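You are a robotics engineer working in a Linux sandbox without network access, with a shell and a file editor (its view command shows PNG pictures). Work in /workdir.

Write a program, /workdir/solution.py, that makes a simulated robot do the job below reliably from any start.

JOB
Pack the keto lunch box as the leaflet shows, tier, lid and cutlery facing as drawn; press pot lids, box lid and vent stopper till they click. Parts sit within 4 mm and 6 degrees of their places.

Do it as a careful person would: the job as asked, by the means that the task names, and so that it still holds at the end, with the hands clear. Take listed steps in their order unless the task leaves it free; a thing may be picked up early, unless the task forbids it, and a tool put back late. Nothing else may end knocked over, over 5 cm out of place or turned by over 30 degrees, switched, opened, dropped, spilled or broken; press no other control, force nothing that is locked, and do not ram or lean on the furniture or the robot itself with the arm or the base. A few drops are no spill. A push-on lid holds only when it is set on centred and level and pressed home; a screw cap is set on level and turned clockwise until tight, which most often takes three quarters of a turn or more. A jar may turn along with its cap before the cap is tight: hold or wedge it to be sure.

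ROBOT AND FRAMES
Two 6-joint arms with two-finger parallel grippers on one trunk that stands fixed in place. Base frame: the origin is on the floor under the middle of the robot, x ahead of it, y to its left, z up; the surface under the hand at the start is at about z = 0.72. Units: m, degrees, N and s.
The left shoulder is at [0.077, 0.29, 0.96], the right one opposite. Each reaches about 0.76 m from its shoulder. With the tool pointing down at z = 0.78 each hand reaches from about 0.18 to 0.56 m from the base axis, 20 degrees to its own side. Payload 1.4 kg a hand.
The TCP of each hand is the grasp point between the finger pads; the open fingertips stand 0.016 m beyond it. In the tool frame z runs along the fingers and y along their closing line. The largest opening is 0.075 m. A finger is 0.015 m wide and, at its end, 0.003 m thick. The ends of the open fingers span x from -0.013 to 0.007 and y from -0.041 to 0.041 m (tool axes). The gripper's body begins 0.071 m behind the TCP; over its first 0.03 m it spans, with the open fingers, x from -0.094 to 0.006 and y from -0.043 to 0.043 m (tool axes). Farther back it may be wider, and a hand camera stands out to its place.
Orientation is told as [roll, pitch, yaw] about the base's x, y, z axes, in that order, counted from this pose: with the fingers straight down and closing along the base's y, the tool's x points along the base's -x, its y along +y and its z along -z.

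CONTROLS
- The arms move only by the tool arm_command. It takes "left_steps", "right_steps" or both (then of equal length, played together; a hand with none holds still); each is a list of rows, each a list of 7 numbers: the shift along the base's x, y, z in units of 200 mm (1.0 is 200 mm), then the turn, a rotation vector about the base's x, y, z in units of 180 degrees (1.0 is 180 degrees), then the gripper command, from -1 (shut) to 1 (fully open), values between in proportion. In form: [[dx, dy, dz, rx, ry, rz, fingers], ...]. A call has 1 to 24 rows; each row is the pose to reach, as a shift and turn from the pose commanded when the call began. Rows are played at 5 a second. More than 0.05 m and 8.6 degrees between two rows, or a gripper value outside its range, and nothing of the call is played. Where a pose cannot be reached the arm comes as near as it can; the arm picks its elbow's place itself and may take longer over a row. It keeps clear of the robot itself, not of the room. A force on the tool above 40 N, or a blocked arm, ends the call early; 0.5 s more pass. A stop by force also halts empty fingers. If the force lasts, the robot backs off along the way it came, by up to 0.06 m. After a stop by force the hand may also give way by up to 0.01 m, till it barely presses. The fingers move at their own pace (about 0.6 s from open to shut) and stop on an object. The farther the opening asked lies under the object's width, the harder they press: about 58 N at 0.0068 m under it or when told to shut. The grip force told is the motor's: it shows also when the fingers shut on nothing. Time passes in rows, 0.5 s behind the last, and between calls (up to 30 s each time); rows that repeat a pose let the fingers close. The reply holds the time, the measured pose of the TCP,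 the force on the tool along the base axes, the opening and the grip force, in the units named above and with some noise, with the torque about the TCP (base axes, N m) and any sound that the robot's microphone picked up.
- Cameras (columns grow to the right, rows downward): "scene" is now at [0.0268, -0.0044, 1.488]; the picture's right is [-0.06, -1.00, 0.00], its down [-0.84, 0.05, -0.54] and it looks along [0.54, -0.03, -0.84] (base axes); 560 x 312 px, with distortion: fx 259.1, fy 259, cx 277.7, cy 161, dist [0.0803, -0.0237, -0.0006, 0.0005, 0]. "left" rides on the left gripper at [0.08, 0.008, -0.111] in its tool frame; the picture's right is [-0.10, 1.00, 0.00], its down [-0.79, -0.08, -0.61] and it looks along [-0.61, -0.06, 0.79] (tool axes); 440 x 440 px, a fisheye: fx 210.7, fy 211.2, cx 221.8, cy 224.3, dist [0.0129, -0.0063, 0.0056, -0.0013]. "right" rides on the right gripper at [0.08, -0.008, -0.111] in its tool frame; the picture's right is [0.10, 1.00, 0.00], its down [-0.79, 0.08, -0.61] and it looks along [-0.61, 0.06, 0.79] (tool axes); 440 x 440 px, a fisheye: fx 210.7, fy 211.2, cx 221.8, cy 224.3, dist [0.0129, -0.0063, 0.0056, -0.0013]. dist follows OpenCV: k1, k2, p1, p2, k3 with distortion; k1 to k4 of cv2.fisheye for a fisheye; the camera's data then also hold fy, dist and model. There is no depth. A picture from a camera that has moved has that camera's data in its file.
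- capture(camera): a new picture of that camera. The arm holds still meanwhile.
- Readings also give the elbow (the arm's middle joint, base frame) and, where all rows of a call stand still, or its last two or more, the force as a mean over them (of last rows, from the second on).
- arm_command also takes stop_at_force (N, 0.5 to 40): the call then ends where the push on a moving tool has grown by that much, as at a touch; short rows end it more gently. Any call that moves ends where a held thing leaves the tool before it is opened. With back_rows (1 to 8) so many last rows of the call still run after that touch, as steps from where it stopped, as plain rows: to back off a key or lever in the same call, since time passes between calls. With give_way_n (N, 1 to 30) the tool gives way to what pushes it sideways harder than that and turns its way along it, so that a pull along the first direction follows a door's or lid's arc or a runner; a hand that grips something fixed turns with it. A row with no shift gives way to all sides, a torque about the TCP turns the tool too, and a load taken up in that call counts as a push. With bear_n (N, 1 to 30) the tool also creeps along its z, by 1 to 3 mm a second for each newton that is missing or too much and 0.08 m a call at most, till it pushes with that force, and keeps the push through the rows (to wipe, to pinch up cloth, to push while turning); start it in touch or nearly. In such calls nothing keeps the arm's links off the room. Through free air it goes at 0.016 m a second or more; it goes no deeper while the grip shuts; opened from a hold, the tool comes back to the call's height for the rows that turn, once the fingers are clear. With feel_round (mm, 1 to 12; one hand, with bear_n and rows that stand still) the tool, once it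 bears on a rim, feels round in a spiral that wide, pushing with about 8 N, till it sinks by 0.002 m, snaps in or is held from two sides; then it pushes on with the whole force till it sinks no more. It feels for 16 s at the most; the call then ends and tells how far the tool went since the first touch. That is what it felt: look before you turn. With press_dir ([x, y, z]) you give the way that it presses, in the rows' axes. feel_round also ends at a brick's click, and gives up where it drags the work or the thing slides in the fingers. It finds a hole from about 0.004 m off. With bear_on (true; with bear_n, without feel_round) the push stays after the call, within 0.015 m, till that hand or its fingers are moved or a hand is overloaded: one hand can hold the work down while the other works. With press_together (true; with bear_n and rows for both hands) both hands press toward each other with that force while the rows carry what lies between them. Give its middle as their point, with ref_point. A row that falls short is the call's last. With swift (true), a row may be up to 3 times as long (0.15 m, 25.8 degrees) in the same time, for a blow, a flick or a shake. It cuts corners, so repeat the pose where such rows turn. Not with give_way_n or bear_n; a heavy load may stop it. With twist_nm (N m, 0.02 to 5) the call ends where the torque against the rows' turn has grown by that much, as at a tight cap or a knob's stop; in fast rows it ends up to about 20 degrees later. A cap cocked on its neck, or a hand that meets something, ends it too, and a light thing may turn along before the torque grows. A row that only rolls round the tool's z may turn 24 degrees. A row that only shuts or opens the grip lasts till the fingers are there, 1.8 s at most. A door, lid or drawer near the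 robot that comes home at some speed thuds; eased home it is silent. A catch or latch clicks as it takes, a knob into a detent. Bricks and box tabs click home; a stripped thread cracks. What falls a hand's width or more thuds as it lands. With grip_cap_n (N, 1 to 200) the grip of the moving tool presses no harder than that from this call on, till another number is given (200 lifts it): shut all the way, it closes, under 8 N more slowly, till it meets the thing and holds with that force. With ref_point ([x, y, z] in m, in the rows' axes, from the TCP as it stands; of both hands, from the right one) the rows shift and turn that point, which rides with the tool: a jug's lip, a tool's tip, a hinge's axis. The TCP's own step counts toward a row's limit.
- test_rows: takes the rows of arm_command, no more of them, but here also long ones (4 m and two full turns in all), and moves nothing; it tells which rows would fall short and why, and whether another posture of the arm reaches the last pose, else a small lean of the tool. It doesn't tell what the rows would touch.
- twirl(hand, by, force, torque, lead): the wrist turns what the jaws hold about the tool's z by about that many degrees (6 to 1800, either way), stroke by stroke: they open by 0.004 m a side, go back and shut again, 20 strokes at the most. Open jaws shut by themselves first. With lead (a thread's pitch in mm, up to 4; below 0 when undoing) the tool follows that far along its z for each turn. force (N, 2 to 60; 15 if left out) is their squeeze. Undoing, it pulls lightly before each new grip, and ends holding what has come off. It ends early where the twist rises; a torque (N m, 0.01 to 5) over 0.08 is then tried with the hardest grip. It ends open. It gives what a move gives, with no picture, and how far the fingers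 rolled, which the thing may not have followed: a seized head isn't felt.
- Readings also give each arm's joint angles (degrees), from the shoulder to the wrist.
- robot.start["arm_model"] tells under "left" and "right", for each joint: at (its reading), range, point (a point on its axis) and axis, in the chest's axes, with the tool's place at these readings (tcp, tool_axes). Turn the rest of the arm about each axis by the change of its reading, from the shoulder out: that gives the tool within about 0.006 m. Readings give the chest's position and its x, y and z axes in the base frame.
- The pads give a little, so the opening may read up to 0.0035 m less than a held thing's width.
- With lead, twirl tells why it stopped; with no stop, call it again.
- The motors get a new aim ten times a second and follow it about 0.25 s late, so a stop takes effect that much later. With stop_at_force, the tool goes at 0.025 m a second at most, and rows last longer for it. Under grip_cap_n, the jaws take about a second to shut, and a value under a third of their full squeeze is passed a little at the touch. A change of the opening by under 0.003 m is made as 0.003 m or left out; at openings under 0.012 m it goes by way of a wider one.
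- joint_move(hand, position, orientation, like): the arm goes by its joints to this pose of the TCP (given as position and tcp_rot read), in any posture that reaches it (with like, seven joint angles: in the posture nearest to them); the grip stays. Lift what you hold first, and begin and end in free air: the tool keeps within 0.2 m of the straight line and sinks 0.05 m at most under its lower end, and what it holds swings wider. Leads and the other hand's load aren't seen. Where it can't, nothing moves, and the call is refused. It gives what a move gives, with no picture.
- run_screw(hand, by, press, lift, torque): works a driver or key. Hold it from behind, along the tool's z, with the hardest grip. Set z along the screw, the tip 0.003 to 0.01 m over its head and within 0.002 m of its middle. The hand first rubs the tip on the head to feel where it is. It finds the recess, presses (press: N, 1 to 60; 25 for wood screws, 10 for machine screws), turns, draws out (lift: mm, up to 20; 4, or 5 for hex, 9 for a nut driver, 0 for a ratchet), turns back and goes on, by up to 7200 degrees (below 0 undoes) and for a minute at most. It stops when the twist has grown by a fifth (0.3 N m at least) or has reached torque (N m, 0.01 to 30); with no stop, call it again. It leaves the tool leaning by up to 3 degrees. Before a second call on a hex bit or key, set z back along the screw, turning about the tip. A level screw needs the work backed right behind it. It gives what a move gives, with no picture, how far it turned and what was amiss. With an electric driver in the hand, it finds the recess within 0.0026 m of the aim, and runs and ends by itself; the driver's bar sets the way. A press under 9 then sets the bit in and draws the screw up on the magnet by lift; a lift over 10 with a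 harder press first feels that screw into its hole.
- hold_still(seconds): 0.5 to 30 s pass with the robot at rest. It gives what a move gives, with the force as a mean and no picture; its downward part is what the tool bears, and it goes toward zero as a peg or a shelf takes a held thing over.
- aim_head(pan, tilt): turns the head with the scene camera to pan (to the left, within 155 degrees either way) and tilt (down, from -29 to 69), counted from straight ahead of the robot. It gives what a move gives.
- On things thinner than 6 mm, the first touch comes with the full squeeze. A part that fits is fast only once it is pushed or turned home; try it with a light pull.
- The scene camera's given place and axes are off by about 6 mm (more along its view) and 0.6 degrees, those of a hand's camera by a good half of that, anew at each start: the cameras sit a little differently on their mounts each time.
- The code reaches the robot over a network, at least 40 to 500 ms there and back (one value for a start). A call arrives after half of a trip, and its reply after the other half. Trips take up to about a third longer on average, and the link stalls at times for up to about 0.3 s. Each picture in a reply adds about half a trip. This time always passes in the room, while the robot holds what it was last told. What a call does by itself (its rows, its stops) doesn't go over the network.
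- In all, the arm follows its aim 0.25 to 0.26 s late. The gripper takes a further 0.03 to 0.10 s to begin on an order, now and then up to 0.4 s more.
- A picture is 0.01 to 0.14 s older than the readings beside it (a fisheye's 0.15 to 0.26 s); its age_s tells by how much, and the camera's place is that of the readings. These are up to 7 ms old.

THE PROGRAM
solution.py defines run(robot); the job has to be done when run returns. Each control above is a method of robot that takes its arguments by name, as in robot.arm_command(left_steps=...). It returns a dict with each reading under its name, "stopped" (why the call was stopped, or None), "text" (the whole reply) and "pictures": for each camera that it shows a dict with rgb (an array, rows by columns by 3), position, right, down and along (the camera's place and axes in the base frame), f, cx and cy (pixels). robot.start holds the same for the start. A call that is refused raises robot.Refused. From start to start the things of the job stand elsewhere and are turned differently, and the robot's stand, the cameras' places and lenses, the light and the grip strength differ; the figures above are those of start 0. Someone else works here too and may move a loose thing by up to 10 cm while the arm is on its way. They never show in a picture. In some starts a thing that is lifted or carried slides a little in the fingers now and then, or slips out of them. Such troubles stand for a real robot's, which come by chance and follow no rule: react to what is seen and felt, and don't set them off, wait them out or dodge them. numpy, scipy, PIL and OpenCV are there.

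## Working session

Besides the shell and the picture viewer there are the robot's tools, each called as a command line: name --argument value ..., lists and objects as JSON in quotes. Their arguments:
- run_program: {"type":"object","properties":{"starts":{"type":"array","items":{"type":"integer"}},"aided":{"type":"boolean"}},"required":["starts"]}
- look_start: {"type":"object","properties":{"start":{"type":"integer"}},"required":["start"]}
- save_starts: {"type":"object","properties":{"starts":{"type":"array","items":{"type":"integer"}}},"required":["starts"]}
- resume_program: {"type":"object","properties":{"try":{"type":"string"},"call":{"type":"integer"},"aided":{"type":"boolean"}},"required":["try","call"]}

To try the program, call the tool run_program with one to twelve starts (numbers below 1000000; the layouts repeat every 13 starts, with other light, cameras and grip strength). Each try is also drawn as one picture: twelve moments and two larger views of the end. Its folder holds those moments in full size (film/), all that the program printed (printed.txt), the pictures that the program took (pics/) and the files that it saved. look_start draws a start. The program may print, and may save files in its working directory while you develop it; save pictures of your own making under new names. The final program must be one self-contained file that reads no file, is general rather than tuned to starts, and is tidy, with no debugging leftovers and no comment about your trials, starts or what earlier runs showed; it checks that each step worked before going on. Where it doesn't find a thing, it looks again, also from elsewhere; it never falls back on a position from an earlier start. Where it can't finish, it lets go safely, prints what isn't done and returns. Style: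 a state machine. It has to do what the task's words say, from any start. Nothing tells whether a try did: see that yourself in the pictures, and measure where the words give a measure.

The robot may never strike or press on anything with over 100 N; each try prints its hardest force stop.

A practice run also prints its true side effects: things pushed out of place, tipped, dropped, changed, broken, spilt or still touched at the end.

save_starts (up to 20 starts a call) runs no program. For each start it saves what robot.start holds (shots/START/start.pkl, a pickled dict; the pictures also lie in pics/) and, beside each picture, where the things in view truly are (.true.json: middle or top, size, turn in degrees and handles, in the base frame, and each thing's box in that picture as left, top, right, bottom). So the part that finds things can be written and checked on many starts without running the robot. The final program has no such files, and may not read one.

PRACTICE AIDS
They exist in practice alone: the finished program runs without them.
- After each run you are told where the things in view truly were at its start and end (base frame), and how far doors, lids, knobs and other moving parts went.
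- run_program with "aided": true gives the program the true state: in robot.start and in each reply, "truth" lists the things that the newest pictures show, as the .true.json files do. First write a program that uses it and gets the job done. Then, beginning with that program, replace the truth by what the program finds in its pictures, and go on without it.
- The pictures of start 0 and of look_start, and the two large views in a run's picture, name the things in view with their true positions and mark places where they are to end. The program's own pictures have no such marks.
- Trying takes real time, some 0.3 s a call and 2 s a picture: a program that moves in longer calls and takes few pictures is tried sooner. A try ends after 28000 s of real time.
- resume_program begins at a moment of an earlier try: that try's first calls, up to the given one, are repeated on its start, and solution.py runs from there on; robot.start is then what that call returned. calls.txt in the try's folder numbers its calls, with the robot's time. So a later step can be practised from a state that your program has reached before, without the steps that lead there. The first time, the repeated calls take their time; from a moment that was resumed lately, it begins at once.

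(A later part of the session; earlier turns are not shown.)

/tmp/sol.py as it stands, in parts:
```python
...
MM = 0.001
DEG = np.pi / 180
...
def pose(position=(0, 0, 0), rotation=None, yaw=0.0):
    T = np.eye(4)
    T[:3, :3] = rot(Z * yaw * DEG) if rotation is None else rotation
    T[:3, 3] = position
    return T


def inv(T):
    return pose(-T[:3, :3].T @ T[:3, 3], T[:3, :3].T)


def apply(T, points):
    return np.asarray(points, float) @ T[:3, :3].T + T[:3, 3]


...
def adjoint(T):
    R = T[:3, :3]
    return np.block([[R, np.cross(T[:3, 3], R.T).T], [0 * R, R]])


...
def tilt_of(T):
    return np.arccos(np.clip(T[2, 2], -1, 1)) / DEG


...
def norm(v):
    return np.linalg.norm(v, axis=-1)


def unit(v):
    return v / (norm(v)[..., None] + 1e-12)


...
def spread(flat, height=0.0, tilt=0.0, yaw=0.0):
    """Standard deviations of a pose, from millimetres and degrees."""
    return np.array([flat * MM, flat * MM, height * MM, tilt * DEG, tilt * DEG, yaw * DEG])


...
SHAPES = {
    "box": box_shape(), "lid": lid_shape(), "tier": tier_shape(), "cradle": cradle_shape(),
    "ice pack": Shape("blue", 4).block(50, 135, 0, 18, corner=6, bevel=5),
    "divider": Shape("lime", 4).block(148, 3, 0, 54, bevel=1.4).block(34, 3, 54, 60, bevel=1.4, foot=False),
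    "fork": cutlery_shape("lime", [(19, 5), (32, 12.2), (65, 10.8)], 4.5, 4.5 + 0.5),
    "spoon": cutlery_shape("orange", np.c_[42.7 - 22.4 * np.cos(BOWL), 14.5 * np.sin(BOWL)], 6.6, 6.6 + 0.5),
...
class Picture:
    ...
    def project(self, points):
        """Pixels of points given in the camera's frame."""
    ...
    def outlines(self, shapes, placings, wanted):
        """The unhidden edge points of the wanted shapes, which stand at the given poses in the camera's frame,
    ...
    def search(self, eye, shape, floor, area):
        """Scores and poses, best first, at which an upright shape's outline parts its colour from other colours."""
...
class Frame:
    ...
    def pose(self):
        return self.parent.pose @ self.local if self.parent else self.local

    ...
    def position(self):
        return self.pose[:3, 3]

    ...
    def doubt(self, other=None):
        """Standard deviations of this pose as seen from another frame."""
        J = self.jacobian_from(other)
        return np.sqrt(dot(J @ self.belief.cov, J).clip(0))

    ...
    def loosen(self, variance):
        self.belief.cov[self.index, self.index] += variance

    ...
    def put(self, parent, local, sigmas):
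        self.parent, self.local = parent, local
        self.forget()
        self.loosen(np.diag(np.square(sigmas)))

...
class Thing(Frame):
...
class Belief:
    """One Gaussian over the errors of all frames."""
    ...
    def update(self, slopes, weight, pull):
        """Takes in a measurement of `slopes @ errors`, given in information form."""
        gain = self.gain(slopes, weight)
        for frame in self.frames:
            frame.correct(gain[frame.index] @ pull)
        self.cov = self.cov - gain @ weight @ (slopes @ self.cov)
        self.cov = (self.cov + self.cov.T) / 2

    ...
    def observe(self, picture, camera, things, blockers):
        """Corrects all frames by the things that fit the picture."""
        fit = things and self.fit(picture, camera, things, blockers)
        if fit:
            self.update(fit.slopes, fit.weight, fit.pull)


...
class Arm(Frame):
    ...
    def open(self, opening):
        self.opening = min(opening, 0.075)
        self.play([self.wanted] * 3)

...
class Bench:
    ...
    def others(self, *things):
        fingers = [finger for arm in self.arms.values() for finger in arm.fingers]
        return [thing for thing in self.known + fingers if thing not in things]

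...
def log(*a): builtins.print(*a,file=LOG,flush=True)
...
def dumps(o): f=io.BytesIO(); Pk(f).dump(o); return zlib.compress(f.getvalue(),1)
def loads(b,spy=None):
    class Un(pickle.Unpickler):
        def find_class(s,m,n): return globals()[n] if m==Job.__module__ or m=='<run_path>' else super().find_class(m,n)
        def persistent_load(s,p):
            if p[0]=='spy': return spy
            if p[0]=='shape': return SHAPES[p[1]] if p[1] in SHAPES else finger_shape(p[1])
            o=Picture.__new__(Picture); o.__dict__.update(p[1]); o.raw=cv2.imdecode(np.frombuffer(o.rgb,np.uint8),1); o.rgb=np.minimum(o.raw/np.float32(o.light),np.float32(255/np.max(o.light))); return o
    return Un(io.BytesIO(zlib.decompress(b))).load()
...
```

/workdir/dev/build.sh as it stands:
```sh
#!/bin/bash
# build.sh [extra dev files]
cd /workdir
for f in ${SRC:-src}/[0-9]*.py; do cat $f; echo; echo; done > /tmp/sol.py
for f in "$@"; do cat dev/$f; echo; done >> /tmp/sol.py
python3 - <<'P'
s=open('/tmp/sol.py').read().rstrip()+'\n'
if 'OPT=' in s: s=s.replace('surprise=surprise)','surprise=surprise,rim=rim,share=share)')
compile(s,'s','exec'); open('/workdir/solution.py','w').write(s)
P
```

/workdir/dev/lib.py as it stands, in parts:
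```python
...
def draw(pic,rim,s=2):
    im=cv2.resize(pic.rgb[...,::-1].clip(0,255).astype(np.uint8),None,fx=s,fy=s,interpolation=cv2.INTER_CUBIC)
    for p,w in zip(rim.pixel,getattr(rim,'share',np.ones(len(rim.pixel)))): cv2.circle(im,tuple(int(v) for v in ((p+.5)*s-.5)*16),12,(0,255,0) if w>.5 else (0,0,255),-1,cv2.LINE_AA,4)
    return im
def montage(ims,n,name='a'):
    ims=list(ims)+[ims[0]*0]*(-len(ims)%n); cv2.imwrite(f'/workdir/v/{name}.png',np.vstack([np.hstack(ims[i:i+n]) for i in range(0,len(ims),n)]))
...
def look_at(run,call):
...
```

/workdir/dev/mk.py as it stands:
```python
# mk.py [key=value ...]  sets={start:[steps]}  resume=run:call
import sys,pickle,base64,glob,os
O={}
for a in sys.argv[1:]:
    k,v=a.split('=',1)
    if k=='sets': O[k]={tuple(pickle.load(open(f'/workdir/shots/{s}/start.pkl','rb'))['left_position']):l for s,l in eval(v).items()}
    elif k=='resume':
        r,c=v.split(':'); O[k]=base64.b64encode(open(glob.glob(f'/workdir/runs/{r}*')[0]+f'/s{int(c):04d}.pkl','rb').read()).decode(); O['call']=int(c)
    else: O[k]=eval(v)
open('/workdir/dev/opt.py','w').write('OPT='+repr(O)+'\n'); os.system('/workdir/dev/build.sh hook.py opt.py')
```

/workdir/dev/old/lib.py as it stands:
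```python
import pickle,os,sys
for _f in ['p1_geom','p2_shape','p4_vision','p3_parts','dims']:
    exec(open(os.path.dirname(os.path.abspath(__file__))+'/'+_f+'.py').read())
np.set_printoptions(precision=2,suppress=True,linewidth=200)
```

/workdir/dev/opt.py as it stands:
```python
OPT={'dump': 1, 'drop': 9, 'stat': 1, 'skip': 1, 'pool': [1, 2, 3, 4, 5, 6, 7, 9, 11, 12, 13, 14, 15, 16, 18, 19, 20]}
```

```bash
cd /workdir; cat > dev/ds.py <<'E'
import glob,re,sys,numpy as np
R=[]
for d in sorted(glob.glob(f'/workdir/runs/{sys.argv[1]}*')):
    call=0
    for l in open(d+'/log.txt'):
        m=re.match(r'(\w+) (\d+) (.*?) ?#(\d+)',l)
        if m: call=int(m[4]); st=m[1]
        if l.startswith('  look'): lk=int(re.search(r'#(\d+)',l)[1])
        if l.startswith('BEFORE'): cur=dict(s=d[-2:],name=re.match(r'BEFORE \d+ (\D+?) \[',l)[1],after=[],res='',before=eval(l[l.index('['):])); R.append(cur)
        if l.startswith('DROPPED'): cur['h']=l.split()[-1]; cur['row']=l.split()[3]
        if l.startswith('AFTER'):
            m=re.match(r'AFTER \d+ .*? truth (\[.*?\]) belief (\w+) \[(.*?)\] (.*)',l); T=eval(m[1]); b=np.array(m[3].split(),float)
            t=min(T,key=lambda t:np.linalg.norm(np.array(t[0])*1e3-b)) if T else None
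            cur['after'].append(f"#{lk} {m[2]} {m[4]} "+(f"true tilt {t[2]} yaw {t[1]} at {t[0]} err {np.round(b-np.array(t[0])*1e3)}" if t else ''))
        if l.startswith('RESULT'): cur['res']=l.split()[-1]
for r in sorted(R,key=lambda r:r['name']):
    if len(sys.argv)>2 or r['res']!='approach' or not all('True tilt 0' in a for a in r['after']): print(r['s'],r['name'],'row',r['row'],r['res'],' | '.join(r['after']))
import collections; print(collections.Counter(r['name'] for r in R))
E
python3 dev/ds.py 028
```

```text
37 cradle row 2  #61 True tilt 0 yaw -0 true tilt 0 yaw 0.0 at [0.465, -0.281, 0.752] err [-3. -6. -1.]
40 cradle row 1  #62 True tilt 1 yaw 0 true tilt 0 yaw 0.0 at [0.466, -0.279, 0.752] err [ 2.  1. -1.]
63 cradle row 1  #61 True tilt 1 yaw -0 true tilt 0 yaw 0.0 at [0.466, -0.281, 0.752] err [ 2. -4. -0.]
64 cradle row 3  #60 True tilt 1 yaw -0 true tilt 0 yaw -1.0 at [0.478, -0.285, 0.752] err [ 5. -1. -1.]
65 cradle row 3  #60 True tilt 1 yaw -0 true tilt 0 yaw 0.0 at [0.468, -0.279, 0.752] err [ 5. -4. -0.]
73 cradle row 3  #61 True tilt 1 yaw 4 true tilt 0 yaw 3.0 at [0.427, -0.293, 0.752] err [-0. -1. -1.]
37 divider row 3 seek #163 True tilt 90 yaw 96 true tilt 90 yaw -84.0 at [0.453, -0.009, 0.743] err [-2. -3.  0.]
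40 divider row 1 seek #207 True tilt 90 yaw 92 true tilt 90 yaw -88.0 at [0.385, -0.007, 0.744] err [2. 1. 2.]
45 divider row 2 seek #147 True tilt 66 yaw 89 true tilt 67 yaw -91.0 at [0.433, 0.007, 0.741] err [-0. -4. -0.]
45 divider row 1 approach #169 True tilt 6 yaw 89 true tilt 6 yaw -91.0 at [0.492, -0.004, 0.758] err [ 1. -4.  0.]
47 divider row 3 seek #164 True tilt 63 yaw 89 true tilt 47 yaw -90.0 at [0.467, 0.002, 0.761] err [  2. -11.  11.]
53 divider row 2 seek #183 True tilt 90 yaw 85 true tilt 90 yaw -95.0 at [0.444, -0.017, 0.743] err [-2. -2.  1.]
62 divider row 1 approach #173 True tilt 1 yaw 90 true tilt 0 yaw -90.0 at [0.441, 0.001, 0.772] err [-10.  -5.  -0.]
62 divider row 2 seek #196 True tilt 68 yaw 90 true tilt 113 yaw -90.0 at [0.518, -0.007, 0.733] err [-14.  -5.   2.]
63 divider row 3 approach #194 True tilt 5 yaw 90 true tilt 5 yaw -90.0 at [0.486, -0.001, 0.758] err [ 4. -6.  0.]
64 divider row 2 seek #170 True tilt 89 yaw 96 true tilt 90 yaw -84.0 at [0.445, -0.017, 0.743] err [ 5. -1.  1.]
64 divider row 2 approach #192 True tilt 71 yaw 90 true tilt 63 yaw -90.0 at [0.453, -0.012, 0.748] err [ 3. -0.  8.]
65 divider row 3 seek #203 True tilt 67 yaw 90 true tilt 67 yaw -90.0 at [0.433, -0.01, 0.741] err [10. -6. -2.]
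69 divider row 1 seek #143 True tilt 89 yaw 90 true tilt 88 yaw -90.0 at [0.41, 0.0, 0.744] err [-4. -5.  1.]
69 divider row 2 seek #165 True tilt 65 yaw 90 true tilt 115 yaw -90.0 at [0.513, 0.002, 0.734] err [-9. -5.  2.]
73 divider row 2 seek #169 True tilt 47 yaw 90 true tilt 47 yaw -90.0 at [0.467, -0.013, 0.761] err [-2.  1. -1.]
47 fork row 2 seek #254 True tilt 0 yaw -101 true tilt 144 yaw -99.0 at [0.413, 0.024, 0.735] err [ -4. -11.   3.]
47 ice pack row 3 approach #87 True tilt 6 yaw 3 true tilt 0 yaw 3.0 at [0.436, -0.449, 0.737] err [ -4. -10.  -0.]
62 ice pack row 1 approach #87 True tilt 4 yaw -0 true tilt 0 yaw 0.0 at [0.467, -0.441, 0.737] err [-10.  -4.  -2.]
64 ice pack row 2 approach #111 True tilt 2 yaw -1 true tilt 0 yaw -1.0 at [0.472, -0.444, 0.737] err [ 8. -1. -2.]
67 ice pack row 2 approach #84 True tilt 4 yaw 0 true tilt 0 yaw 0.0 at [0.467, -0.44, 0.737] err [ 8.  0. -2.]
69 ice pack row 1 approach #84 True tilt 8 yaw -1 true tilt 0 yaw 0.0 at [0.456, -0.442, 0.737] err [-8. -4. -1.]
73 ice pack row 1 approach #108 True tilt 2 yaw -177 true tilt 0 yaw 3.0 at [0.438, -0.451, 0.737] err [-1. -0. -1.]
65 pot row 2 approach #124 True tilt 34 yaw 18 true tilt 0 yaw -91.0 at [0.549, -0.467, 0.748] err [17. -4. -6.]
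69 tier row 3 approach #187 True tilt 1 yaw -6 true tilt 0 yaw -5.0 at [0.536, 0.215, 0.752] err [-3. -6.  0.]
Counter({'divider': 17, 'pot': 16, 'egg': 12, 'stopper': 8, 'olive cup': 8, 'blueberry cup': 7, 'cradle': 6, 'almond cup': 6, 'ice pack': 6, 'tier': 5, 'pot lid': 4, 'spoon': 4, 'fork': 4, 'cheese': 4})
```

```bash
cd /workdir && python3 dev/ds.py 028 all | grep -E " (egg|fork|spoon|divider|stopper|pot lid) row" | grep -v "divider.*seek" | cut -c1-170; grep -h "DROPPED" runs/028*/log.txt | awk '{print $2,$4,$6,$8}' | sort -n | awk '{printf "%s/%s/%s:%s ", $1,$2,$3,$4}' | cut -c1-1500
```

```text
45 divider row 1 approach #169 True tilt 6 yaw 89 true tilt 6 yaw -91.0 at [0.492, -0.004, 0.758] err [ 1. -4.  0.]
62 divider row 1 approach #173 True tilt 1 yaw 90 true tilt 0 yaw -90.0 at [0.441, 0.001, 0.772] err [-10.  -5.  -0.]
63 divider row 1 approach #173 True tilt 0 yaw 90 true tilt 0 yaw -90.0 at [0.435, -0.005, 0.758] err [ 4. -6.  0.]
63 divider row 3 approach #194 True tilt 5 yaw 90 true tilt 5 yaw -90.0 at [0.486, -0.001, 0.758] err [ 4. -6.  0.]
64 divider row 2 approach #192 True tilt 71 yaw 90 true tilt 63 yaw -90.0 at [0.453, -0.012, 0.748] err [ 3. -0.  8.]
67 divider row 1 approach #143 True tilt 0 yaw 90 true tilt 0 yaw -90.0 at [0.433, -0.008, 0.758] err [10. -1. -0.]
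37 egg row 1 approach #123 True tilt 0 yaw 0 true tilt 21 yaw -88.0 at [0.563, -0.319, 0.757] err [-3. -6.  2.]
40 egg row 1 approach #162 True tilt 0 yaw 0 true tilt 41 yaw -69.0 at [0.563, -0.315, 0.758] err [ 2.  1. -0.]
45 egg row 3 approach #103 True tilt 0 yaw -0 true tilt 31 yaw -87.0 at [0.559, -0.323, 0.758] err [-0. -4.  4.]
45 egg row 1 approach #126 True tilt 0 yaw 0 true tilt 35 yaw -91.0 at [0.56, -0.246, 0.758] err [ 3. -4.  1.]
47 egg row 2 approach #125 True tilt 0 yaw -0 true tilt 32 yaw -93.0 at [0.526, -0.323, 0.758] err [ -6. -10.   2.]
47 egg row 2 approach #143 True tilt 0 yaw 0 true tilt 17 yaw -87.0 at [0.52, -0.249, 0.757] err [ -5. -10.   4.]
53 egg row 3 approach #123 True tilt 0 yaw 0 true tilt 31 yaw -90.0 at [0.564, -0.318, 0.758] err [-4. -2.  4.]
53 egg row 1 approach #144 True tilt 0 yaw -0 true tilt 12 yaw -93.0 at [0.562, -0.242, 0.757] err [-3. -2.  2.]
63 egg row 2 approach #152 True tilt 0 yaw 0 true tilt 3 yaw -90.0 at [0.56, -0.318, 0.758] err [ 1. -5. -1.]
64 egg row 2 approach #149 True tilt 0 yaw 0 true tilt 37 yaw -89.0 at [0.572, -0.325, 0.758] err [5. 0. 3.]
65 egg row 2 approach #143 True tilt 0 yaw 0 true tilt 20 yaw -96.0 at [0.563, -0.319, 0.757] err [10. -7.  2.]
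73 egg row 3 approach #148 True tilt 0 yaw 0 true tilt 11 yaw -91.0 at [0.521, -0.324, 0.757] err [ 0.  0. -1.]
40 fork row 2 approach #314 True tilt 0 yaw -116 true tilt 0 yaw -116.0 at [0.287, 0.037, 0.724] err [ 4. -1.  8.]
47 fork row 2 seek #254 True tilt 0 yaw -101 true tilt 144 yaw -99.0 at [0.413, 0.024, 0.735] err [ -4. -11.   3.]
63 fork row 1 approach #287 True tilt 0 yaw -83 true tilt 0 yaw -84.0 at [0.341, 0.011, 0.724] err [ 3. -2.  3.]
67 fork row 2 approach #243 True tilt 0 yaw -87 true tilt 0 yaw -88.0 at [0.384, 0.023, 0.739] err [11. -0.  1.]
37 pot lid row 1 approach #140 True tilt 0 yaw -0 
40 pot lid row 1 approach #182 True tilt 0 yaw 0 
53 pot lid row 1 approach #161 True tilt 0 yaw 0 
65 pot lid row 2 approach #180 True tilt 0 yaw 0 
37 spoon row 3 approach #239 True tilt 0 yaw -87 true tilt 0 yaw -87.0 at [0.386, -0.131, 0.739] err [-2. -2. -1.]
53 spoon row 3 approach #239 True tilt 0 yaw -89 true tilt 0 yaw -89.0 at [0.385, -0.13, 0.739] err [-2. -3. -0.]
62 spoon row 3 approach #254 True tilt 0 yaw -89 true tilt 0 yaw -88.0 at [0.384, -0.129, 0.739] err [-10.  -5.   0.]
73 spoon row 2 approach #251 True tilt 0 yaw -129 true tilt 11 yaw -129.0 at [0.375, -0.119, 0.734] err [-1. -0.  3.]
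37 stopper row 2 approach #221 True tilt 0 yaw -0 
45 stopper row 3 approach #249 True tilt 0 yaw -0 
53 stopper row 2 approach #221 True tilt 0 yaw -0 
64 stopper row 2 approach #264 True tilt 0 yaw -0 
65 stopper row 3 approach #240 True tilt 0 yaw -0 
67 stopper row 2 approach #225 True tilt 0 yaw -0 
69 stopper row 3 approach #245 True tilt 0 yaw -0 
73 stopper row 3 approach #233 True tilt 0 yaw -0 
1/1/3:79 1/1/3:82 1/2/3:82 1/3/3:80 1/3/3:82 1/3/3:83 2/1/3:80 2/1/3:81 2/1/3:81 2/2/3:83 2/2/3:84 2/3/3:83 3/1/3:85 3/2/3:80 3/2/3:80 3/2/3:82 3/3/3:78 3/3/3:80 3/3/3:80 3/3/3:80 3/3/3:81 4/1/3:79 4/2/2:66 4/2/3:79 4/2/3:81 4/2/3:81 4/2/3:83 4/3/3:81 5/1/3:77 5/2/3:75 5/2/3:78 5/2/3:78 5/3/3:75 5/3/3:77 5/3/3:80 6/1/2:61 6/1/3:76 6/1/3:78 6/2/3:79 6/2/3:81 7/1/3:80 7/2/3:76 7/2/3:80 7/3/3:80 9/1/2:64 9/1/3:76 9/1/3:80 9/2/3:76 11/1/3:72 11/1/3:75 11/1/3:78 11/1/3:83 11/2/2:65 11/2/3:79 11/2/3:82 11/3/2:70 11/3/3:83 12/1/2:65 12/1/3:80 12/2/2:61 12/2/3:65 12/2/3:77 12/2/3:78 12/3/3:71 12/3/3:81 13/1/3:77 13/2/3:86 13/3/3:66 13/3/3:74 13/3/3:76 14/1/3:80 14/1/3:81 14/2/3:81 14/2/3:83 14/3/3:78 14/3/3:91 15/1/3:79 15/1/3:80 15/2/3:78 15/2/3:79 15/2/3:91 15/3/3:75 15/3/3:79 15/3/3:83 16/1/3:76 16/1/3:79 16/1/3:79 16/1/3:79 16/2/3:74 16/2/3:77 16/2/3:81 18/2/3:80 18/2/3:80 18/2/3:81 18/2/3:84 18/3/3:81 18/3/3:81 18/3/3:85 18/3/3:86 19/2/3:80 19/3/3:78 19/3/3:78 19/3/3:88 20/1/3:81 20/2/3:68 20/2/3:73 20/2/3:75 
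```

```bash
cd /workdir/dev && timeout 300 python3 - <<'E'
from lib import *
ims=[]
for s,c in ((37,163),(40,207),(45,147),(47,164),(53,183),(62,173),(62,196),(64,170),(65,203),(69,143),(69,165),(73,169)):
    cs=sorted(int(f[-8:-4]) for f in glob.glob(f'/workdir/runs/028_start{s}/l*.pkl') if 'log' not in f[-8:]); c=cs[cs.index(c)-2] if (s,c)!=(62,173) else c
    J,st,_=look_at(f'028_start{s}',c); b=J.bench
    p=b.picture; px=p.project(apply(inv(b.camera.pose),[.45,0,.74]))
    x,y=px.astype(int); im=np.pad(p.rgb[...,::-1]*1.3,((110,110),(110,110),(0,0)))[y+20:y+200,x:x+220].clip(0,255).astype(np.uint8)
    im=cv2.resize(im,None,fx=1.6,fy=1.6,interpolation=cv2.INTER_CUBIC); cv2.putText(im,f'{s} {c} {st}',(5,15),0,.5,(255,255,255)); ims.append(im)
montage(ims,4)
E
```

```text
(no output)
```

View /workdir/v/a.png

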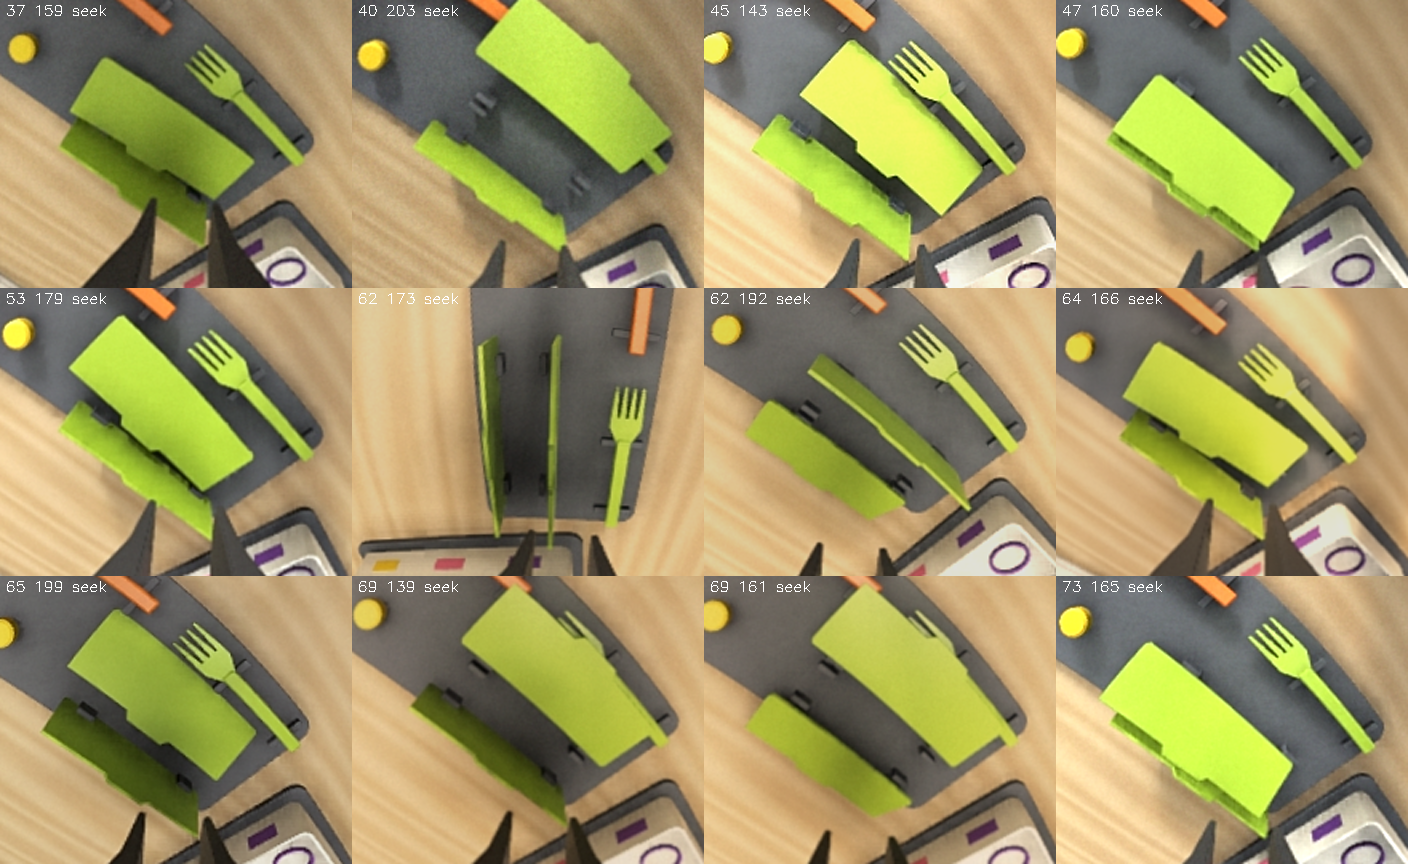

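```bash
cd /workdir/dev && cat > t70.py <<'E'
# egg tilt from saved looks
from lib import *
import re
def looks(run,states,steps=(5,6)):
    out={}
    for l in open(f'/workdir/runs/{run}/log.txt'):
        m=re.match(r'(\w+) (\d+) (.*?) ?#(\d+)',l)
        if m: st=m
        elif l.startswith('  look') and st[1] in states and int(st[2]) in steps: out.setdefault((int(st[2]),int(st[4])),[]).append(int(re.search(r'#(\d+)',l)[1]))
    return out
def view_of(run,c):
    J,st,truth=look_at(run,c); b=J.bench; t=J.thing
    b.belief.observe(b.picture,b.camera,[x for x in b.known if x is not t and x.name!='egg'],b.others(*[x for x in b.known if x is not t and x.name!='egg']))
    v=SimpleNamespace(picture=b.picture,camera=SimpleNamespace(pose=b.camera.pose,jacobian=lambda:0),others=[SimpleNamespace(shape=o.shape,pose=o.pose) for o in b.others(t)],T=t.pose,call=c)
    tr=[u for u in truth or [] if 'egg' in u['name'] and 'cradle' not in u['name']]
    v.truth=min(tr,key=lambda u:norm(np.array(u['centre'])[:2]-t.position[:2])) if tr else None
    return v
if __name__=='__main__':
    D={}
    for r in sys.argv[2:]:
        for d in sorted(glob.glob(f'/workdir/runs/{r}*')):
            run=os.path.basename(d)
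            for k,cs in looks(run,('check','seek') if r<'028' else ('seek',)).items():
                D[run,k]=[view_of(run,c) for c in cs]
                for v in D[run,k]: v.camera=v.camera.pose
    open(sys.argv[1],'wb').write(dumps(D)); print(len(D))
E
timeout 550 python3 t70.py /tmp/eggs1.pkl 024 026 & timeout 550 python3 t70.py /tmp/eggs2.pkl 023 028; wait; ls -la /tmp/eggs*
```

```text
35
44
-rw-r--r-- 1 agent agent 28517950 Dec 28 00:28 /tmp/eggs1.pkl
-rw-r--r-- 1 agent agent 20960853 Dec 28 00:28 /tmp/eggs2.pkl
```

```bash
cd /workdir/dev && cat > t71.py <<'E'
from lib import *
D={}
for f in('/tmp/eggs1.pkl','/tmp/eggs2.pkl'): D.update(loads(open(f,'rb').read()))
def estimate(views,T,rounds=(20,10)):
    B=Belief(); t=Thing(B,'egg',SHAPES['egg']); C=pose([0,0,24.4*MM])
    def var(f,h,tl): r=adjoint(C)*spread(f,h,tl,0); return r@r.T
    for sig in rounds:
        t.put(None,T,np.zeros(6)); t.loosen(var(2,1,sig)); M=[]
        for v in views:
            t.loosen(var(1.5,1.5,0)); B.observe(v.picture,SimpleNamespace(pose=v.camera,jacobian=lambda:0),[t],v.others); M.append((t.shown,round(t.match,2)))
        T=t.pose
    return T,t.doubt()[3:5]/DEG,M
if __name__=='__main__':
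  R=[]
  for (run,k),V in sorted(D.items()):
    if V[0].truth is None: continue
    T0=V[-1].T
    if run>'028':
        T0=pose([*(np.array(V[0].truth['centre'][:2])),V[0].truth['centre'][2]-.0275])
        B=Belief(); t=Thing(B,'egg',SHAPES['egg']); t.put(None,T0,spread(8,2,0,0)); B.observe(V[0].picture,SimpleNamespace(pose=V[0].camera,jacobian=lambda:0),[t],V[0].others); T0=t.pose
    T0=pose(apply(T0,[0,0,.0244]))@pose([0,0,-.0244])
    T,s,M=estimate(V,T0); el=[round(np.degrees(np.arccos(unit(v.camera[:3,3]-T0[:3,3])[2]))) for v in V]
    print(run[:3],run[-2:],k,'true',V[-1].truth['tilt'],'est %.1f'%tilt_of(T),T[:2,2]/DEG,'sd',s,'views',el,[m[0] for m in M])
E
timeout 500 python3 t71.py
```

```text
023 26 (5, 177) true 0 est 7.9 [-7.81  0.8 ] sd [3.19 4.67] views [33, 17, 17] [np.int64(23), np.int64(16), np.int64(14)]
023 26 (6, 207) true 1 est 9.2 [-6.41  6.61] sd [4.93 6.53] views [25, 17, 17] [np.int64(18), 0, np.int64(16)]
023 27 (5, 178) true 3 est 12.0 [-11.64   2.68] sd [3.49 4.74] views [36, 18, 18] [np.int64(21), np.int64(12), np.int64(16)]
023 27 (6, 206) true 0 est 9.5 [-8.65  3.93] sd [4.54 5.19] views [26, 18, 18] [np.int64(18), np.int64(12), np.int64(16)]
023 28 (5, 225) true 0 est 3.8 [-3.69 -0.89] sd [3.36 4.79] views [35, 17, 17] [np.int64(24), np.int64(16), np.int64(14)]
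023 28 (6, 254) true 0 est 1.9 [1.87 0.23] sd [3.81 6.02] views [27, 17, 16] [np.int64(20), np.int64(16), np.int64(16)]
023 29 (5, 228) true 0 est 6.6 [-6.58  0.6 ] sd [3.51 4.66] views [32, 16, 16] [np.int64(23), np.int64(12), np.int64(16)]
023 29 (6, 258) true 1 est 10.6 [-8.64  6.12] sd [5.54 5.78] views [19, 15, 16] [np.int64(16), 0, np.int64(16)]
023 31 (5, 267) true 0 est 1.3 [-0.16  1.29] sd [3.01 4.72] views [34, 16, 16] [np.int64(25), np.int64(16), np.int64(16)]
023 31 (6, 298) true 0 est 1.7 [-0.17  1.69] sd [4.14 6.26] views [25, 16, 16] [np.int64(22), np.int64(16), np.int64(16)]
023 32 (5, 176) true 0 est 2.3 [-2.33 -0.14] sd [3.29 4.86] views [32, 16] [np.int64(23), np.int64(16)]
023 32 (6, 204) true 1 est 6.4 [-6.3   1.25] sd [5.25 6.22] views [23, 16, 16] [np.int64(18), np.int64(12), np.int64(12)]
023 33 (5, 179) true 9 est 5.0 [-1.43  4.79] sd [3.23 4.6 ] views [32, 18, 17] [np.int64(26), np.int64(12), np.int64(16)]
023 33 (6, 208) true 1 est 3.5 [-3.21  1.29] sd [4.74 6.21] views [25, 17, 17] [np.int64(20), np.int64(16), np.int64(16)]
023 34 (5, 217) true 0 est 1.6 [-1.56  0.28] sd [3.33 5.2 ] views [32, 16] [np.int64(23), np.int64(16)]
023 34 (6, 242) true 0 est 1.2 [-0.72  1.02] sd [6.33 6.74] views [14, 16] [np.int64(16), np.int64(12)]
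023 35 (5, 212) true 3 est 4.7 [-4.4   1.63] sd [3.33 4.57] views [32, 17, 17] [np.int64(23), np.int64(12), np.int64(16)]
023 35 (6, 240) true 0 est 3.5 [-3.4   0.77] sd [4.98 6.35] views [20, 17, 17] [np.int64(16), np.int64(12), np.int64(16)]
023 36 (5, 244) true 0 est 3.9 [-3.81 -0.96] sd [3.53 5.11] views [33, 17] [np.int64(23), np.int64(16)]
023 36 (6, 271) true 1 est 10.3 [-10.25   0.14] sd [6.23 7.27] views [21, 17] [np.int64(16), np.int64(12)]
023 37 (5, 177) true 1 est 6.0 [-5.85  1.22] sd [3.17 4.69] views [36, 18, 18] [np.int64(24), np.int64(16), np.int64(16)]
023 37 (6, 204) true 0 est 9.5 [-8.61  4.01] sd [4.94 5.92] views [26, 18, 17] [np.int64(18), np.int64(12), np.int64(16)]
024 38 (5, 175) true 9 est 6.3 [3.13 5.43] sd [2.99 5.2 ] views [33, 17] [np.int64(26), np.int64(16)]
024 38 (6, 201) true 0 est 12.2 [-10.02   6.84] sd [5.86 6.91] views [18, 17] [np.int64(16), np.int64(12)]
024 39 (5, 165) true 0 est 0.9 [-0.85  0.25] sd [3.27 5.04] views [33, 18] [np.int64(25), np.int64(16)]
024 39 (6, 193) true 0 est 4.9 [-4.6   1.61] sd [6.65 7.34] views [21, 17] [np.int64(16), np.int64(12)]
024 40 (5, 202) true 8 est 4.6 [ 1.08 -4.45] sd [3.09 4.38] views [33, 18] [np.int64(27), np.int64(20)]
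024 40 (6, 233) true 1 est 3.1 [-2.99  0.7 ] sd [5.06 6.46] views [26, 18] [np.int64(20), np.int64(16)]
024 41 (5, 174) true 0 est 5.4 [-5.38 -0.7 ] sd [3.36 4.97] views [34, 17] [np.int64(22), np.int64(16)]
024 41 (6, 199) true 0 est 1.3 [-0.19 -1.26] sd [3.51 5.5 ] views [29, 17, 17] [np.int64(21), np.int64(16), np.int64(16)]
024 42 (5, 164) true 1 est 6.4 [-6.39 -0.2 ] sd [3.36 5.09] views [36, 18] [np.int64(24), np.int64(16)]
024 42 (6, 191) true 1 est 3.4 [-3.36  0.58] sd [4.46 6.43] views [26, 18] [np.int64(21), np.int64(16)]
024 43 (5, 175) true 6 est 4.1 [ 2.25 -3.39] sd [2.99 4.73] views [33, 17] [np.int64(26), np.int64(20)]
024 43 (6, 201) true 0 est 13.8 [-11.94   6.57] sd [8.15 8.58] views [21, 17] [np.int64(12), 0]
024 44 (5, 176) true 0 est 4.1 [-3.8  -1.48] sd [3.48 5.27] views [33, 17] [np.int64(22), np.int64(16)]
024 44 (6, 202) true 1 est 1.5 [-0.39  1.45] sd [5.06 7.01] views [25, 16] [np.int64(20), np.int64(16)]
024 46 (5, 185) true 3 est 8.7 [-8.65  0.7 ] sd [3.03 4.35] views [34, 18, 18] [np.int64(23), np.int64(16), np.int64(16)]
024 46 (6, 214) true 0 est 12.4 [-11.47   4.33] sd [5.86 6.31] views [22, 17, 17] [np.int64(13), 0, np.int64(16)]
024 47 (5, 190) true 0 est 2.8 [-1.97 -1.96] sd [3.04 4.41] views [34, 18, 18] [np.int64(24), np.int64(20), np.int64(16)]
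024 47 (6, 218) true 0 est 5.4 [-4.06  3.51] sd [6.6  7.51] views [17, 18] [np.int64(16), np.int64(14)]
024 48 (5, 158) true 3 est 3.0 [-2.14 -2.12] sd [3.14 4.44] views [32, 16] [np.int64(26), np.int64(18)]
024 48 (6, 186) true 0 est 1.8 [-1.63  0.71] sd [5.81 7.54] views [18, 16] [np.int64(16), np.int64(14)]
024 49 (5, 170) true 1 est 4.3 [-4.24 -0.75] sd [3.43 4.76] views [32, 16, 16] [np.int64(22), np.int64(16), np.int64(12)]
024 49 (6, 198) true 1 est 3.3 [-1.56  2.87] sd [5.15 6.85] views [25, 16] [np.int64(20), np.int64(12)]
026 50 (5, 269) true 0 est 0.6 [0.01 0.63] sd [3.23 4.84] views [32, 17] [np.int64(25), np.int64(16)]
026 50 (6, 295) true 0 est 1.2 [-1.06  0.55] sd [5.05 6.57] views [21, 17] [np.int64(20), np.int64(16)]
026 51 (5, 195) true 0 est 10.6 [-10.37   2.11] sd [3.4  4.62] views [33, 17, 17] [np.int64(23), np.int64(12), np.int64(16)]
026 51 (6, 226) true 1 est 3.4 [ 0.3  -3.38] sd [4.54 6.12] views [18, 17, 17] [np.int64(20), np.int64(18), np.int64(16)]
026 52 (5, 173) true 1 est 1.5 [-1.34 -0.7 ] sd [3.27 4.86] views [32, 16] [np.int64(24), np.int64(16)]
026 52 (6, 201) true 1 est 9.6 [-7.3   6.14] sd [5.54 6.3 ] views [20, 16, 16] [np.int64(16), 0, np.int64(16)]
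026 53 (5, 231) true 1 est 4.2 [-3.59 -2.23] sd [3.29 4.31] views [32, 17, 16] [np.int64(23), np.int64(16), np.int64(12)]
026 53 (6, 261) true 1 est 1.4 [-1.35 -0.03] sd [3.92 5.92] views [25, 17, 16] [np.int64(21), np.int64(16), np.int64(16)]
026 54 (5, 164) true 0 est 2.6 [-0.9  -2.41] sd [3.11 4.56] views [32, 16, 16] [np.int64(23), np.int64(16), np.int64(16)]
026 54 (6, 191) true 1 est 3.3 [-3.13 -0.91] sd [4.66 6.6 ] views [27, 16] [np.int64(19), np.int64(16)]
026 56 (5, 177) true 3 est 3.6 [-2.83 -2.2 ] sd [3.29 4.95] views [32, 16] [np.int64(25), np.int64(16)]
026 56 (6, 210) true 1 est 17.7 [-14.22   9.98] sd [8.7  9.15] views [20, 16] [np.int64(10), 0]
026 57 (5, 240) true 0 est 4.0 [-3.8  -1.23] sd [3.51 5.14] views [32, 17] [np.int64(22), np.int64(16)]
026 57 (6, 270) true 0 est 7.5 [-7.52  0.11] sd [5.28 6.83] views [21, 17] [np.int64(16), np.int64(16)]
026 58 (5, 170) true 2 est 2.9 [-1.97 -2.11] sd [3.26 4.79] views [32, 17] [np.int64(24), np.int64(16)]
026 58 (6, 198) true 0 est 8.7 [-7.08  5.  ] sd [6.09 7.56] views [23, 16] [np.int64(16), np.int64(10)]
026 59 (5, 180) true 0 est 3.9 [-3.75 -0.86] sd [3.57 4.89] views [32, 17] [np.int64(23), np.int64(16)]
026 59 (6, 210) true 0 est 3.4 [-2.96  1.74] sd [5.13 6.57] views [25, 17] [np.int64(21), np.int64(16)]
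026 60 (5, 168) true 0 est 7.9 [-7.9   0.55] sd [3.23 4.69] views [32, 17, 16] [np.int64(23), np.int64(16), np.int64(12)]
026 60 (6, 199) true 0 est 5.9 [-5.68  1.46] sd [6.25 6.52] views [15, 16, 16] [np.int64(12), np.int64(12), np.int64(12)]
026 61 (5, 231) true 1 est 3.2 [-3.01 -1.15] sd [3.58 5.16] views [33, 17] [np.int64(23), np.int64(16)]
026 61 (6, 259) true 0 est 7.8 [-6.69  3.92] sd [6.86 7.89] views [17, 17] [np.int64(12), np.int64(12)]
028 37 (5, 121) true 21 est 10.5 [10.03 -2.96] sd [3.37 4.66] views [26] [np.int64(32)]
028 40 (6, 137) true 10 est 10.4 [-7.3   7.34] sd [5.26 6.33] views [28] [np.int64(20)]
028 40 (6, 160) true 41 est 51.0 [35.58 26.75] sd [3.62 8.31] views [29] [np.int64(56)]
028 45 (5, 101) true 31 est 30.1 [28.54  3.28] sd [2.38 5.61] views [27] [np.int64(44)]
028 45 (6, 120) true 35 est 36.5 [32.28 10.81] sd [1.48 2.93] views [28, 28, 28] [np.int64(52), np.int64(48), np.int64(48)]
028 47 (5, 123) true 32 est 34.6 [29.19 14.4 ] sd [2.61 5.67] views [25] [np.int64(46)]
028 47 (6, 141) true 17 est 10.3 [10.24  0.41] sd [3.27 5.02] views [28] [np.int64(32)]
028 53 (5, 121) true 31 est 32.9 [31.1   0.64] sd [2.23 5.69] views [25] [np.int64(46)]
028 53 (6, 141) true 12 est 8.7 [8.4  2.32] sd [3.12 4.69] views [32] [np.int64(36)]
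028 63 (6, 150) true 3 est 8.4 [-7.94  2.51] sd [4.65 5.31] views [28] [np.int64(22)]
028 64 (5, 147) true 37 est 37.9 [35.2   0.43] sd [2.27 6.88] views [27] [np.int64(50)]
028 65 (5, 141) true 20 est 5.1 [ 4.13 -2.96] sd [3.72 4.97] views [27] [np.int64(28)]
028 73 (5, 146) true 11 est 12.0 [-7.36  9.39] sd [6.18 6.82] views [21] [np.int64(16)]
```

```bash
cd /workdir/dev && cat > t72.py <<'E'
from t70 import *
from t71 import estimate
R={}; ims=[]
for d in sorted(glob.glob(f'/workdir/runs/027*')):
    run=os.path.basename(d)
    for k,cs in looks(run,('pick',)).items():
        v=view_of(run,cs[0]); v.camera=v.camera.pose; T0=pose(v.T[:3,3])
        T,s,M=estimate([v],T0); e=unit(v.camera[:3,3]-apply(T0,[0,0,.024])); a=unit(e*[1,1,0]); b=np.cross(Z,a)
        print(run[-2:],k,'zen %.0f'%np.degrees(np.arccos(e[2])),'toward %.1f side %.1f'%(T[:3,2]@a/DEG,T[:3,2]@b/DEG),s,M)
        if len(ims)<12:
            p=v.picture; rim=p.outlines([SHAPES['egg']],[inv(v.camera)@T0],[0]); x,y=rim.pixel.mean(0).astype(int)
            ims.append(draw(p,rim,3)[3*y-180:3*y+180,3*x-180:3*x+180])
montage(ims,4)
E
sed -i 's/^for f in(.*$/for f in(["\/tmp\/eggs1.pkl","\/tmp\/eggs2.pkl"] if __name__=="__main__" else []): D.update(loads(open(f,"rb").read()))/' t71.py; timeout 500 python3 t72.py
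```

```text
62 (5, 145) zen 41 toward 4.6 side -0.7 [2.8 4.5] [(np.int64(30), np.float64(0.91))]
62 (6, 174) zen 32 toward 5.6 side -0.1 [3.9  4.76] [(np.int64(24), np.float64(0.92))]
63 (5, 146) zen 41 toward 5.2 side -1.1 [2.67 4.46] [(np.int64(30), np.float64(0.92))]
63 (6, 173) zen 32 toward 5.7 side -0.5 [3.73 5.27] [(np.int64(22), np.float64(0.92))]
64 (5, 156) zen 42 toward 4.8 side -0.7 [2.76 4.27] [(np.int64(32), np.float64(0.91))]
64 (6, 181) zen 22 toward 4.0 side -0.3 [5.71 5.24] [(np.int64(18), np.float64(0.92))]
65 (5, 145) zen 42 toward 3.8 side -0.2 [2.77 4.6 ] [(np.int64(30), np.float64(0.86))]
65 (6, 175) zen 25 toward 4.6 side -1.7 [5.21 4.87] [(np.int64(20), np.float64(0.9))]
66 (5, 141) zen 40 toward 4.5 side -0.9 [2.82 4.34] [(np.int64(30), np.float64(0.91))]
66 (6, 167) zen 31 toward 4.5 side 0.0 [5.04 4.17] [(np.int64(22), np.float64(0.88))]
67 (5, 146) zen 41 toward 5.0 side -0.7 [2.87 4.45] [(np.int64(30), np.float64(0.92))]
67 (6, 172) zen 25 toward 2.8 side -1.9 [5.57 4.67] [(np.int64(20), np.float64(0.92))]
68 (5, 144) zen 42 toward 4.4 side -0.5 [2.65 4.25] [(np.int64(32), np.float64(0.91))]
68 (6, 171) zen 33 toward 3.9 side -0.5 [4.12 3.8 ] [(np.int64(26), np.float64(0.92))]
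69 (5, 173) zen 40 toward 5.7 side -0.3 [2.85 4.48] [(np.int64(30), np.float64(0.85))]
69 (6, 199) zen 22 toward 2.7 side -0.7 [6.68 5.36] [(np.int64(16), np.float64(0.91))]
70 (5, 162) zen 43 toward 5.3 side -1.0 [2.89 4.56] [(np.int64(30), np.float64(0.88))]
70 (6, 188) zen 27 toward 4.7 side -0.9 [5.54 4.62] [(np.int64(20), np.float64(0.91))]
71 (5, 141) zen 41 toward 5.2 side -1.0 [2.84 4.5 ] [(np.int64(30), np.float64(0.89))]
71 (6, 168) zen 25 toward 2.5 side -0.1 [5.57 4.62] [(np.int64(20), np.float64(0.91))]
72 (5, 151) zen 43 toward 1.0 side 1.0 [2.55 4.3 ] [(np.int64(34), np.float64(0.85))]
72 (6, 177) zen 33 toward 4.0 side 0.3 [3.83 4.16] [(np.int64(26), np.float64(0.92))]
73 (5, 153) zen 41 toward 5.6 side -1.1 [2.88 4.28] [(np.int64(30), np.float64(0.91))]
73 (6, 178) zen 18 toward 0.3 side -0.1 [6.17 5.89] [(np.int64(16), np.float64(0.92))]
```

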